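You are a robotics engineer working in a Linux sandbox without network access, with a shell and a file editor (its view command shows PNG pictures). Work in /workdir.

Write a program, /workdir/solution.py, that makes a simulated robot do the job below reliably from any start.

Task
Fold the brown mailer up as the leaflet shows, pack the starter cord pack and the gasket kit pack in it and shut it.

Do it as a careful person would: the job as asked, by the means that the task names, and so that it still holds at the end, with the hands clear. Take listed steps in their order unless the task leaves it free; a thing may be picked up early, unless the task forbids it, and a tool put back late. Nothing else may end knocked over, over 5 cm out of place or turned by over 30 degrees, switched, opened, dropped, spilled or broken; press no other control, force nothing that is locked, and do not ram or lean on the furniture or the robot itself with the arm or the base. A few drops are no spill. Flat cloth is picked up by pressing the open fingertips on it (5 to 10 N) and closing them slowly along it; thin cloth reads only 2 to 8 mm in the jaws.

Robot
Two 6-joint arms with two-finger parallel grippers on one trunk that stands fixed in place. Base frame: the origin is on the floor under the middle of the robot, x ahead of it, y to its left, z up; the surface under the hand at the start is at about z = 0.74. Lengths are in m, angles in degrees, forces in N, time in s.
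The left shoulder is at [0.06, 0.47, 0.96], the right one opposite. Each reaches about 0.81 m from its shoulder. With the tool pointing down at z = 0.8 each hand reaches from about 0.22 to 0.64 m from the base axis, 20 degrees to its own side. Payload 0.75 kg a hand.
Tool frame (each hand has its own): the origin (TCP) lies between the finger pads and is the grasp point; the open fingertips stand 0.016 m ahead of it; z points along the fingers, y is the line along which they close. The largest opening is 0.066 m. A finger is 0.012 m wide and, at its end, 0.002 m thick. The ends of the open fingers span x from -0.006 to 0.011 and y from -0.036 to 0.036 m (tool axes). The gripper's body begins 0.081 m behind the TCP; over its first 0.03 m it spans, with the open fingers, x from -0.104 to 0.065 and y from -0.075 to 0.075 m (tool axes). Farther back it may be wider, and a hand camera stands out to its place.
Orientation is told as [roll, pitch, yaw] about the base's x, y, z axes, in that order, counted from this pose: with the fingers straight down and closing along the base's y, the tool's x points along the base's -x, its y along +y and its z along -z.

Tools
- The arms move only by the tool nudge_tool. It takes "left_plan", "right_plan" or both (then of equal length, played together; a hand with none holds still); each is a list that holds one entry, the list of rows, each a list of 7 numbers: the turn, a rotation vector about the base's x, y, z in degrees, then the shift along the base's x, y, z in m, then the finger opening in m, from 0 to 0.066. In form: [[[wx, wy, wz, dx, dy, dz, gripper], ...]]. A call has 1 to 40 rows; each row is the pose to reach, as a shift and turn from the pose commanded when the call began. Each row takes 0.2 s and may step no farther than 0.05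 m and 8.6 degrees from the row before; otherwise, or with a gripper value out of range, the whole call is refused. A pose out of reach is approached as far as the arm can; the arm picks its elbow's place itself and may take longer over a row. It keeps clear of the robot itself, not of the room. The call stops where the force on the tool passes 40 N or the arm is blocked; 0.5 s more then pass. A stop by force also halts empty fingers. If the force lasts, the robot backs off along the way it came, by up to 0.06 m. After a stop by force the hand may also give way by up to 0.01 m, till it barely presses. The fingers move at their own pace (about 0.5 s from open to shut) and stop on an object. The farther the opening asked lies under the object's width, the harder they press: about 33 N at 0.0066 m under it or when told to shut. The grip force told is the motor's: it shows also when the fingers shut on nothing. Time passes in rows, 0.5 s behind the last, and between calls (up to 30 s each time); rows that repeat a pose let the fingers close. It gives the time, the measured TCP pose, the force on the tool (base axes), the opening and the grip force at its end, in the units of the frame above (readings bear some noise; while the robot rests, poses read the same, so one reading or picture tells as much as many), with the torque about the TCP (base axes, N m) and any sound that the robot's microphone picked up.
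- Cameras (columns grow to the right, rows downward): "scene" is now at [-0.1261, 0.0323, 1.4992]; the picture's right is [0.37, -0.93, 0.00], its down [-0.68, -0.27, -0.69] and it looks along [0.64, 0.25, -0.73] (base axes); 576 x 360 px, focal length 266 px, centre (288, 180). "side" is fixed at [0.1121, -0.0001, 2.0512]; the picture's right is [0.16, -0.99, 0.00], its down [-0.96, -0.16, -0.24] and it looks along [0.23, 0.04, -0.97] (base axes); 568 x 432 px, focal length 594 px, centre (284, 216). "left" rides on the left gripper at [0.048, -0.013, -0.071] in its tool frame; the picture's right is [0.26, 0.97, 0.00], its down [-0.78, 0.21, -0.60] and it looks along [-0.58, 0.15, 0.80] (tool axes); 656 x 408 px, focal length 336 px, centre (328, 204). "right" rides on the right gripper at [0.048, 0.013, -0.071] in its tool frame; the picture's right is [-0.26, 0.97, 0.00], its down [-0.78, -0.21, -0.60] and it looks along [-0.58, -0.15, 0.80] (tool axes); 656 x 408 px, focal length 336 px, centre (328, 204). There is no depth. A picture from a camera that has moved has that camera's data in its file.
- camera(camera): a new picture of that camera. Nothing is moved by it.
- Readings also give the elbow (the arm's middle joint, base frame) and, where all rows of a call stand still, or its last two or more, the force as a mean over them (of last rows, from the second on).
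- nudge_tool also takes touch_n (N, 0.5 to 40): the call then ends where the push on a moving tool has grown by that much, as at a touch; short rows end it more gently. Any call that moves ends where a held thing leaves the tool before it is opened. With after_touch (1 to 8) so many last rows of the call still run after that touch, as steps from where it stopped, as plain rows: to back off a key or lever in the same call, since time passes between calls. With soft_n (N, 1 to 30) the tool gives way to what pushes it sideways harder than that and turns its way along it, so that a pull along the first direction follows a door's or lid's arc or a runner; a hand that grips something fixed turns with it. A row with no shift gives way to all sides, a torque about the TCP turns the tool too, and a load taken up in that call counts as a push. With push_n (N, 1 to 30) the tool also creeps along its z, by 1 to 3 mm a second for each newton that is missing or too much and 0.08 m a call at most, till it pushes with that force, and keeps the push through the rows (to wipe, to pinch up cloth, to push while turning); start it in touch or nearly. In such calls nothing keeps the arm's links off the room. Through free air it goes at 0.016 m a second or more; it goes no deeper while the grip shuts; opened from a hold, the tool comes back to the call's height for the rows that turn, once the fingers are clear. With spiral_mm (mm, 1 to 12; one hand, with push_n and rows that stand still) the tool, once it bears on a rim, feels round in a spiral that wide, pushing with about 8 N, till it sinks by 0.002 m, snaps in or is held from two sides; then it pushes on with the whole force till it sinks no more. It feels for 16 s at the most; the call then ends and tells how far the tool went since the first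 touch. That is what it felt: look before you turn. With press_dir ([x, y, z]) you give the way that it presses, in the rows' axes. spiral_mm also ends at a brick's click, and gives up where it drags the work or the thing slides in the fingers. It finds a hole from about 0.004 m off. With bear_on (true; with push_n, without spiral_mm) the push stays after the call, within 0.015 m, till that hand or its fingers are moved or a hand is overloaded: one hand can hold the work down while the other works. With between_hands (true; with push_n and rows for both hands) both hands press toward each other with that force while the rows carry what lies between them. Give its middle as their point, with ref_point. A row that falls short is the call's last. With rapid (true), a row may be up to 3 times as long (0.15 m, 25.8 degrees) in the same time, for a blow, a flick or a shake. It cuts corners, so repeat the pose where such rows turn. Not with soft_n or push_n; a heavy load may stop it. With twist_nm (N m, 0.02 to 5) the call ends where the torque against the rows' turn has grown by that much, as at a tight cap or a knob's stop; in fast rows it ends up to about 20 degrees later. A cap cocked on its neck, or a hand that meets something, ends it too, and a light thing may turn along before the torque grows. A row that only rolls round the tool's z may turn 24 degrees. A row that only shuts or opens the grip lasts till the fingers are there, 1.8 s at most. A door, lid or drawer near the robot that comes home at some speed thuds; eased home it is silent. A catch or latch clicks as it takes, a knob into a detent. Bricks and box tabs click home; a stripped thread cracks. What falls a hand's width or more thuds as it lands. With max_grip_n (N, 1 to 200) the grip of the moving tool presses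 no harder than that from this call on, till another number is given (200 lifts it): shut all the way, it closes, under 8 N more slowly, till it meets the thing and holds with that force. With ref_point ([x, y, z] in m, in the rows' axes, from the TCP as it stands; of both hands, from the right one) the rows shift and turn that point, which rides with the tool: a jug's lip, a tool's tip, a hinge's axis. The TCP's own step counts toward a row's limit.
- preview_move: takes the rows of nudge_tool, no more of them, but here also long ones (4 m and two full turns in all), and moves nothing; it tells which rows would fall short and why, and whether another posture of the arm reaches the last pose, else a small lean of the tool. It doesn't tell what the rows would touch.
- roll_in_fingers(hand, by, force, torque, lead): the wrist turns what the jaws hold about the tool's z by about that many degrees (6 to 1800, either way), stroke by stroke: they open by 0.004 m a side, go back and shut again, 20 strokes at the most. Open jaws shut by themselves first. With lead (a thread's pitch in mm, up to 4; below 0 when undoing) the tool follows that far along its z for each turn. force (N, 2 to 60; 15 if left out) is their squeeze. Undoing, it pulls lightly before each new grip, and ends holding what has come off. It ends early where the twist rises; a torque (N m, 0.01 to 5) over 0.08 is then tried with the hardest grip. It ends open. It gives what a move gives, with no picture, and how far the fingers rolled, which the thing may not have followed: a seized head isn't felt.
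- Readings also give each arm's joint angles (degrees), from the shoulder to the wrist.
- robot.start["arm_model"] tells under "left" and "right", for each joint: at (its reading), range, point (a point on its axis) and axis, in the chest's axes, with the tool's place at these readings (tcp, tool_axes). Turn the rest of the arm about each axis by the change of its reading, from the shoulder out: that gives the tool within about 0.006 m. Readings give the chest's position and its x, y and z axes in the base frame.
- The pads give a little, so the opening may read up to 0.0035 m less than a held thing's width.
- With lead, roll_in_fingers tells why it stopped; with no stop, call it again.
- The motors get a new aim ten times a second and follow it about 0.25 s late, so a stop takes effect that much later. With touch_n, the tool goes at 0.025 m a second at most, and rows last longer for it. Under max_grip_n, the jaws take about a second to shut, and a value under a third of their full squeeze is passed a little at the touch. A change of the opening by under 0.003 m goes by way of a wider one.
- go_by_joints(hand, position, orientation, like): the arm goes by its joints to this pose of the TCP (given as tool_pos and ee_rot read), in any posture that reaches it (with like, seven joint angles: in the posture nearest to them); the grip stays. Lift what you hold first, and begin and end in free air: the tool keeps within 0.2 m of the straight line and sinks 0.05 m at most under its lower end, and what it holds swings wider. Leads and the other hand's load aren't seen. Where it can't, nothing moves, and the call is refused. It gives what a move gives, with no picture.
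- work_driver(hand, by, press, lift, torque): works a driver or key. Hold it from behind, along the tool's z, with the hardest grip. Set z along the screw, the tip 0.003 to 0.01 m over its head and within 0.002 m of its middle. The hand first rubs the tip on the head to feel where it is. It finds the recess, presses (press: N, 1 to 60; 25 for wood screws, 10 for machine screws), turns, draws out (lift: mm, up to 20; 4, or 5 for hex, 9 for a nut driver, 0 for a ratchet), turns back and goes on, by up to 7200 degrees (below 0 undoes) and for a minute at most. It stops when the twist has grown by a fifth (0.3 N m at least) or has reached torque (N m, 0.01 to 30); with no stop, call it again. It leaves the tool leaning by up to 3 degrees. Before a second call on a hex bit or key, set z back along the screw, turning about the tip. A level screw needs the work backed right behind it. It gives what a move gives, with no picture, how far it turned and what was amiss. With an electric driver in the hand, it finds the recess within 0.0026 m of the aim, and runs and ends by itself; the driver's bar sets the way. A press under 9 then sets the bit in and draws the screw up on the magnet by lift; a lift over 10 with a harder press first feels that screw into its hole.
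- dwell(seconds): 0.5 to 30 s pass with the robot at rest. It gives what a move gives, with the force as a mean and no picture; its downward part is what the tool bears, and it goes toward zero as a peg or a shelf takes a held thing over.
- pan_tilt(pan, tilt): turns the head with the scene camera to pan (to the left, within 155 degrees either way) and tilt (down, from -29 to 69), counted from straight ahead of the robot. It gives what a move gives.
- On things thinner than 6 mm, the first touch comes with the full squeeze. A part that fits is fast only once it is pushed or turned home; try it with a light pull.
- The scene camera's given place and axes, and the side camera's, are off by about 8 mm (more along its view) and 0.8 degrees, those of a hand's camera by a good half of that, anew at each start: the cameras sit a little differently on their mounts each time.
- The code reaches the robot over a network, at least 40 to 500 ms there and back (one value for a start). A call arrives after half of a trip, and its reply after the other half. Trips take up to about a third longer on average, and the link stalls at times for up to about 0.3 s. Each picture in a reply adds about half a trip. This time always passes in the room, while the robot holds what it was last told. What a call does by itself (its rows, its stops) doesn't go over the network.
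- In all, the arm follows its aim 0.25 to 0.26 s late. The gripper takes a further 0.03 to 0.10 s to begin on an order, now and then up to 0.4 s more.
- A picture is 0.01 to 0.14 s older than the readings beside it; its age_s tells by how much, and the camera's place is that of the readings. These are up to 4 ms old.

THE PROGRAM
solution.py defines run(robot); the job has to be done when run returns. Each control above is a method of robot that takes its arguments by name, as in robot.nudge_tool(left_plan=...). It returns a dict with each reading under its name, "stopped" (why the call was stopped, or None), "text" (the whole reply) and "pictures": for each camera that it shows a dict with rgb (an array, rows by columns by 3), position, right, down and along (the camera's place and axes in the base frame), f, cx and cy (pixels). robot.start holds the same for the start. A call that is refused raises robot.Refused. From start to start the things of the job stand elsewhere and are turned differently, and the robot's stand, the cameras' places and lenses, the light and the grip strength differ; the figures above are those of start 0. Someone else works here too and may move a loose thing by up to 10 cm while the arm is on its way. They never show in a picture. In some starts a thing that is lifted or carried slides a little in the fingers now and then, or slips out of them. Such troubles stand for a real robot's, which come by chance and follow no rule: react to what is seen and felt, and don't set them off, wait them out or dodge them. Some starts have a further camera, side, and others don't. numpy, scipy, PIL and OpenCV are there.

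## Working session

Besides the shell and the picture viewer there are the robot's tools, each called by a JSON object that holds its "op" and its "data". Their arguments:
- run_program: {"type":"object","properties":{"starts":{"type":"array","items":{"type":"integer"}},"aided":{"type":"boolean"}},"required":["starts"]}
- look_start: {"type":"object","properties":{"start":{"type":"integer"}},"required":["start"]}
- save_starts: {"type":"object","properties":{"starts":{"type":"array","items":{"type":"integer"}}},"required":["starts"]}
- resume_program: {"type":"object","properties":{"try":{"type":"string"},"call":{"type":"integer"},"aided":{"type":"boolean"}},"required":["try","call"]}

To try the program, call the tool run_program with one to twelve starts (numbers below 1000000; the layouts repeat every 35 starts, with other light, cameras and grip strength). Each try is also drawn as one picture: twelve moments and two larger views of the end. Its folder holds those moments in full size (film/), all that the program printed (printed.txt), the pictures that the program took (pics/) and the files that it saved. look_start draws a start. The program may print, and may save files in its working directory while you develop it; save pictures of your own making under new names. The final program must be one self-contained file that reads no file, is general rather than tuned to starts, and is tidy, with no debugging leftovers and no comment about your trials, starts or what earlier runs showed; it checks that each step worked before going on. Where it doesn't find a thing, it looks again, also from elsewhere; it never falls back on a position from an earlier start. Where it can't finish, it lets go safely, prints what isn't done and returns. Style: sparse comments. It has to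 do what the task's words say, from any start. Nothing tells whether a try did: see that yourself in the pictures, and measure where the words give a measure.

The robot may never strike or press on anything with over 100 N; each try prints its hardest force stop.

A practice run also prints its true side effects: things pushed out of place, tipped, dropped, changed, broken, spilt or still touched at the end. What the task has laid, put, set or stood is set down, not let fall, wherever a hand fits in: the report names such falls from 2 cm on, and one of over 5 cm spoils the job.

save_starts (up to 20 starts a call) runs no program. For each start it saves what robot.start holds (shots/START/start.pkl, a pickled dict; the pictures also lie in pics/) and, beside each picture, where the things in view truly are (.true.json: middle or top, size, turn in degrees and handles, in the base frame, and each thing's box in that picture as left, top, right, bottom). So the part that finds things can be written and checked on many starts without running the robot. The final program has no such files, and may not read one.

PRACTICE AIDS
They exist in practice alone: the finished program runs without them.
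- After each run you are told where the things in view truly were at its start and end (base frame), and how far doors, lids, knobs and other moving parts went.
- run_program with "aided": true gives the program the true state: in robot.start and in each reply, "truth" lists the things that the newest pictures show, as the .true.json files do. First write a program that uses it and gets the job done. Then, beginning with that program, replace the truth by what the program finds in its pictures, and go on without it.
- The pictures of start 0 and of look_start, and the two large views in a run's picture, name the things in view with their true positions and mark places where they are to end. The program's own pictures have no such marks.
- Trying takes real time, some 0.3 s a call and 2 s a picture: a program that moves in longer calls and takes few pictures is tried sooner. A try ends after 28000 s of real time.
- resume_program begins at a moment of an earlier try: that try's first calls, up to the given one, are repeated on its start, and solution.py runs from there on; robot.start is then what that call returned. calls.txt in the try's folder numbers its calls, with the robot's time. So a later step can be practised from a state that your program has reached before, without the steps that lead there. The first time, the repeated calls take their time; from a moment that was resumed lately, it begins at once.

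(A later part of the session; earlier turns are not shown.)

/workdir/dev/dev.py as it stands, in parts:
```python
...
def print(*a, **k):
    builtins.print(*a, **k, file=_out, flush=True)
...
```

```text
truly, at the end (base frame, m): brown mailer middle [0.388, 0.004, 0.741], turned -91.0 degrees; starter cord pack middle [0.393, 0.037, 0.752], turned 178.0 degrees; brown mailer inside top [0.392, 0.004, 0.743], turned -91.0 degrees; gasket kit pack middle [0.392, -0.028, 0.752], turned -1.0 degrees; brown mailer left wall top middle [0.39, 0.094, 0.805], turned to 81.3 degrees (shut 90.0, open 0.0); brown mailer right wall top middle [0.386, -0.086, 0.805], turned to 80.5 degrees (shut 90.0, open 0.0); brown mailer left front ear middle [0.356, 0.095, 0.773], turned to 89.5 degrees (shut 90.0, open 0.0); brown mailer left outer wall middle [0.39, 0.097, 0.773], turned to 89.6 degrees (shut 90.0, open 0.0); brown mailer left lid wing middle [0.391, 0.086, 0.779], turned to 89.0 degrees (shut 90.0, open 0.0); brown mailer right outer wall middle [0.386, -0.089, 0.773], turned to 89.6 degrees (shut 90.0, open 0.0); brown mailer left inner wall middle [0.39, 0.09, 0.775], turned to 97.9 degrees (shut 90.0, open 0.0); brown mailer right front ear middle [0.352, -0.085, 0.773], turned to 89.5 degrees (shut 90.0, open 0.0); brown mailer right lid wing middle [0.387, -0.078, 0.779], turned to 89.0 degrees (shut 90.0, open 0.0); brown mailer right inner wall middle [0.386, -0.082, 0.775], turned to 98.7 degrees (shut 90.0, open 0.0); brown mailer left back ear middle [0.421, 0.093, 0.771], turned to 89.5 degrees (shut 90.0, open 0.0); brown mailer right back ear middle [0.417, -0.087, 0.771], turned to 89.5 degrees (shut 90.0, open 0.0)
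truly, parts that move: brown mailer left lid wing turns from 90 (shut) to 0 (open) degrees: 0 at the start, 0 to 102.6 on the way, 89 at the end; brown mailer right outer wall turns from 90 (shut) to 0 (open) degrees: -0 at the start, -0 to 90.4 on the way, 89.6 at the end; brown mailer right back ear turns from 90 (shut) to 0 (open) degrees: 0 at the start, -27.8 to 156.1 on the way, 89.5 at the end; brown mailer left back ear turns from 90 (shut) to 0 (open) degrees: 0 at the start, -29.5 to 153.7 on the way, 89.5 at the end; brown mailer right wall top turns from 90 (shut) to 0 (open) degrees: 0 at the start, -0.1 to 97.8 on the way, 80.5 at the end; brown mailer right inner wall turns from 90 (shut) to 0 (open) degrees: 0 at the start, -0.1 to 109.8 on the way, 98.7 at the end; brown mailer back wall turns from 90 (shut) to 0 (open) degrees: -0 at the start, -0 to 148.2 on the way, 91.1 at the end; brown mailer right front ear turns from 90 (shut) to 0 (open) degrees: -0 at the start, -26.3 to 153 on the way, 89.5 at the end
The mailer is folded, packed and shut.

start 17530: the program ran to its end; ended at 1138 s after 539 calls; force stops 0; side effects: none; picture: runs/088_start17530/film.png
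truly, at the start (base frame, m): brown mailer middle [0.35, -0.065, 0.741], turned -80.0 degrees; starter cord pack middle [0.507, 0.343, 0.749], turned -143.0 degrees; brown mailer inside top [0.354, -0.064, 0.743], turned -80.0 degrees; gasket kit pack middle [0.516, -0.256, 0.749], turned 74.0 degrees; brown mailer left inner wall middle [0.316, 0.126, 0.741], turned to 0.0 degrees (shut 90.0, open 0.0); brown mailer left wall top middle [0.322, 0.092, 0.741], turned to 0.0 degrees (shut 90.0, open 0.0); brown mailer left outer wall middle [0.328, 0.058, 0.741], turned to -0.0 degrees (shut 90.0, open 0.0); brown mailer left back ear middle [0.415, 0.063, 0.741], turned to 0.0 degrees (shut 90.0, open 0.0); brown mailer left front ear middle [0.244, 0.033, 0.741], turned to -0.0 degrees (shut 90.0, open 0.0); brown mailer left lid wing middle [0.503, 0.069, 0.741], turned to 0.0 degrees (shut 90.0, open 0.0); brown mailer back wall middle [0.437, -0.049, 0.741], turned to -0.0 degrees (shut 90.0, open 0.0); brown mailer front wall middle [0.263, -0.08, 0.741], turned to -0.0 degrees (shut 90.0, open 0.0); brown mailer lid middle [0.521, -0.034, 0.741], turned to -0.0 degrees (shut 90.0, open 0.0); brown mailer tuck flap middle [0.603, -0.02, 0.741], turned to -0.0 degrees (shut 90.0, open 0.0); brown mailer right back ear middle [0.455, -0.163, 0.741], turned to 0.0 degrees (shut 90.0, open 0.0); brown mailer right outer wall middle [0.372, -0.188, 0.741], turned to -0.0 degrees (shut 90.0, open 0.0)
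truly, at the end (base frame, m): brown mailer middle [0.397, 0.01, 0.741], turned -89.0 degrees; starter cord pack middle [0.399, 0.044, 0.752], turned -179.0 degrees; brown mailer inside top [0.401, 0.01, 0.743], turned -89.0 degrees; gasket kit pack middle [0.402, -0.021, 0.752], turned -180.0 degrees; brown mailer left wall top middle [0.396, 0.1, 0.805], turned to 80.2 degrees (shut 90.0, open 0.0); brown mailer right wall top middle [0.398, -0.08, 0.805], turned to 80.7 degrees (shut 90.0, open 0.0); brown mailer left front ear middle [0.362, 0.1, 0.773], turned to 89.5 degrees (shut 90.0, open 0.0); brown mailer left outer wall middle [0.396, 0.104, 0.773], turned to 89.6 degrees (shut 90.0, open 0.0); brown mailer left lid wing middle [0.398, 0.093, 0.779], turned to 89.0 degrees (shut 90.0, open 0.0); brown mailer left inner wall middle [0.396, 0.097, 0.775], turned to 99.0 degrees (shut 90.0, open 0.0); brown mailer left back ear middle [0.427, 0.101, 0.772], turned to 89.5 degrees (shut 90.0, open 0.0); brown mailer right front ear middle [0.365, -0.08, 0.773], turned to 89.5 degrees (shut 90.0, open 0.0); brown mailer right outer wall middle [0.398, -0.083, 0.773], turned to 89.6 degrees (shut 90.0, open 0.0); brown mailer right lid wing middle [0.4, -0.072, 0.779], turned to 89.0 degrees (shut 90.0, open 0.0); brown mailer right inner wall middle [0.398, -0.076, 0.775], turned to 98.6 degrees (shut 90.0, open 0.0); brown mailer right back ear middle [0.43, -0.079, 0.772], turned to 89.5 degrees (shut 90.0, open 0.0)
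truly, parts that move: brown mailer left inner wall turns from 90 (shut) to 0 (open) degrees: 0 at the start, 0 to 109.2 on the way, 99 at the end; brown mailer left wall top turns from 90 (shut) to 0 (open) degrees: 0 at the start, -0.3 to 97.9 on the way, 80.2 at the end; brown mailer left outer wall turns from 90 (shut) to 0 (open) degrees: -0 at the start, -0.2 to 90.1 on the way, 89.6 at the end; brown mailer left back ear turns from 90 (shut) to 0 (open) degrees: 0 at the start, -28 to 155.5 on the way, 89.5 at the end; brown mailer left front ear turns from 90 (shut) to 0 (open) degrees: -0 at the start, -19.8 to 151.4 on the way, 89.5 at the end; brown mailer left lid wing turns from 90 (shut) to 0 (open) degrees: 0 at the start, 0 to 101.3 on the way, 89 at the end; brown mailer back wall turns from 90 (shut) to 0 (open) degrees: -0 at the start, -0 to 147.5 on the way, 89.8 at the end; brown mailer front wall turns from 90 (shut) to 0 (open) degrees: -0 at the start, -0 to 145.2 on the way, 86.2 at the end
The mailer is folded, packed and shut.
```

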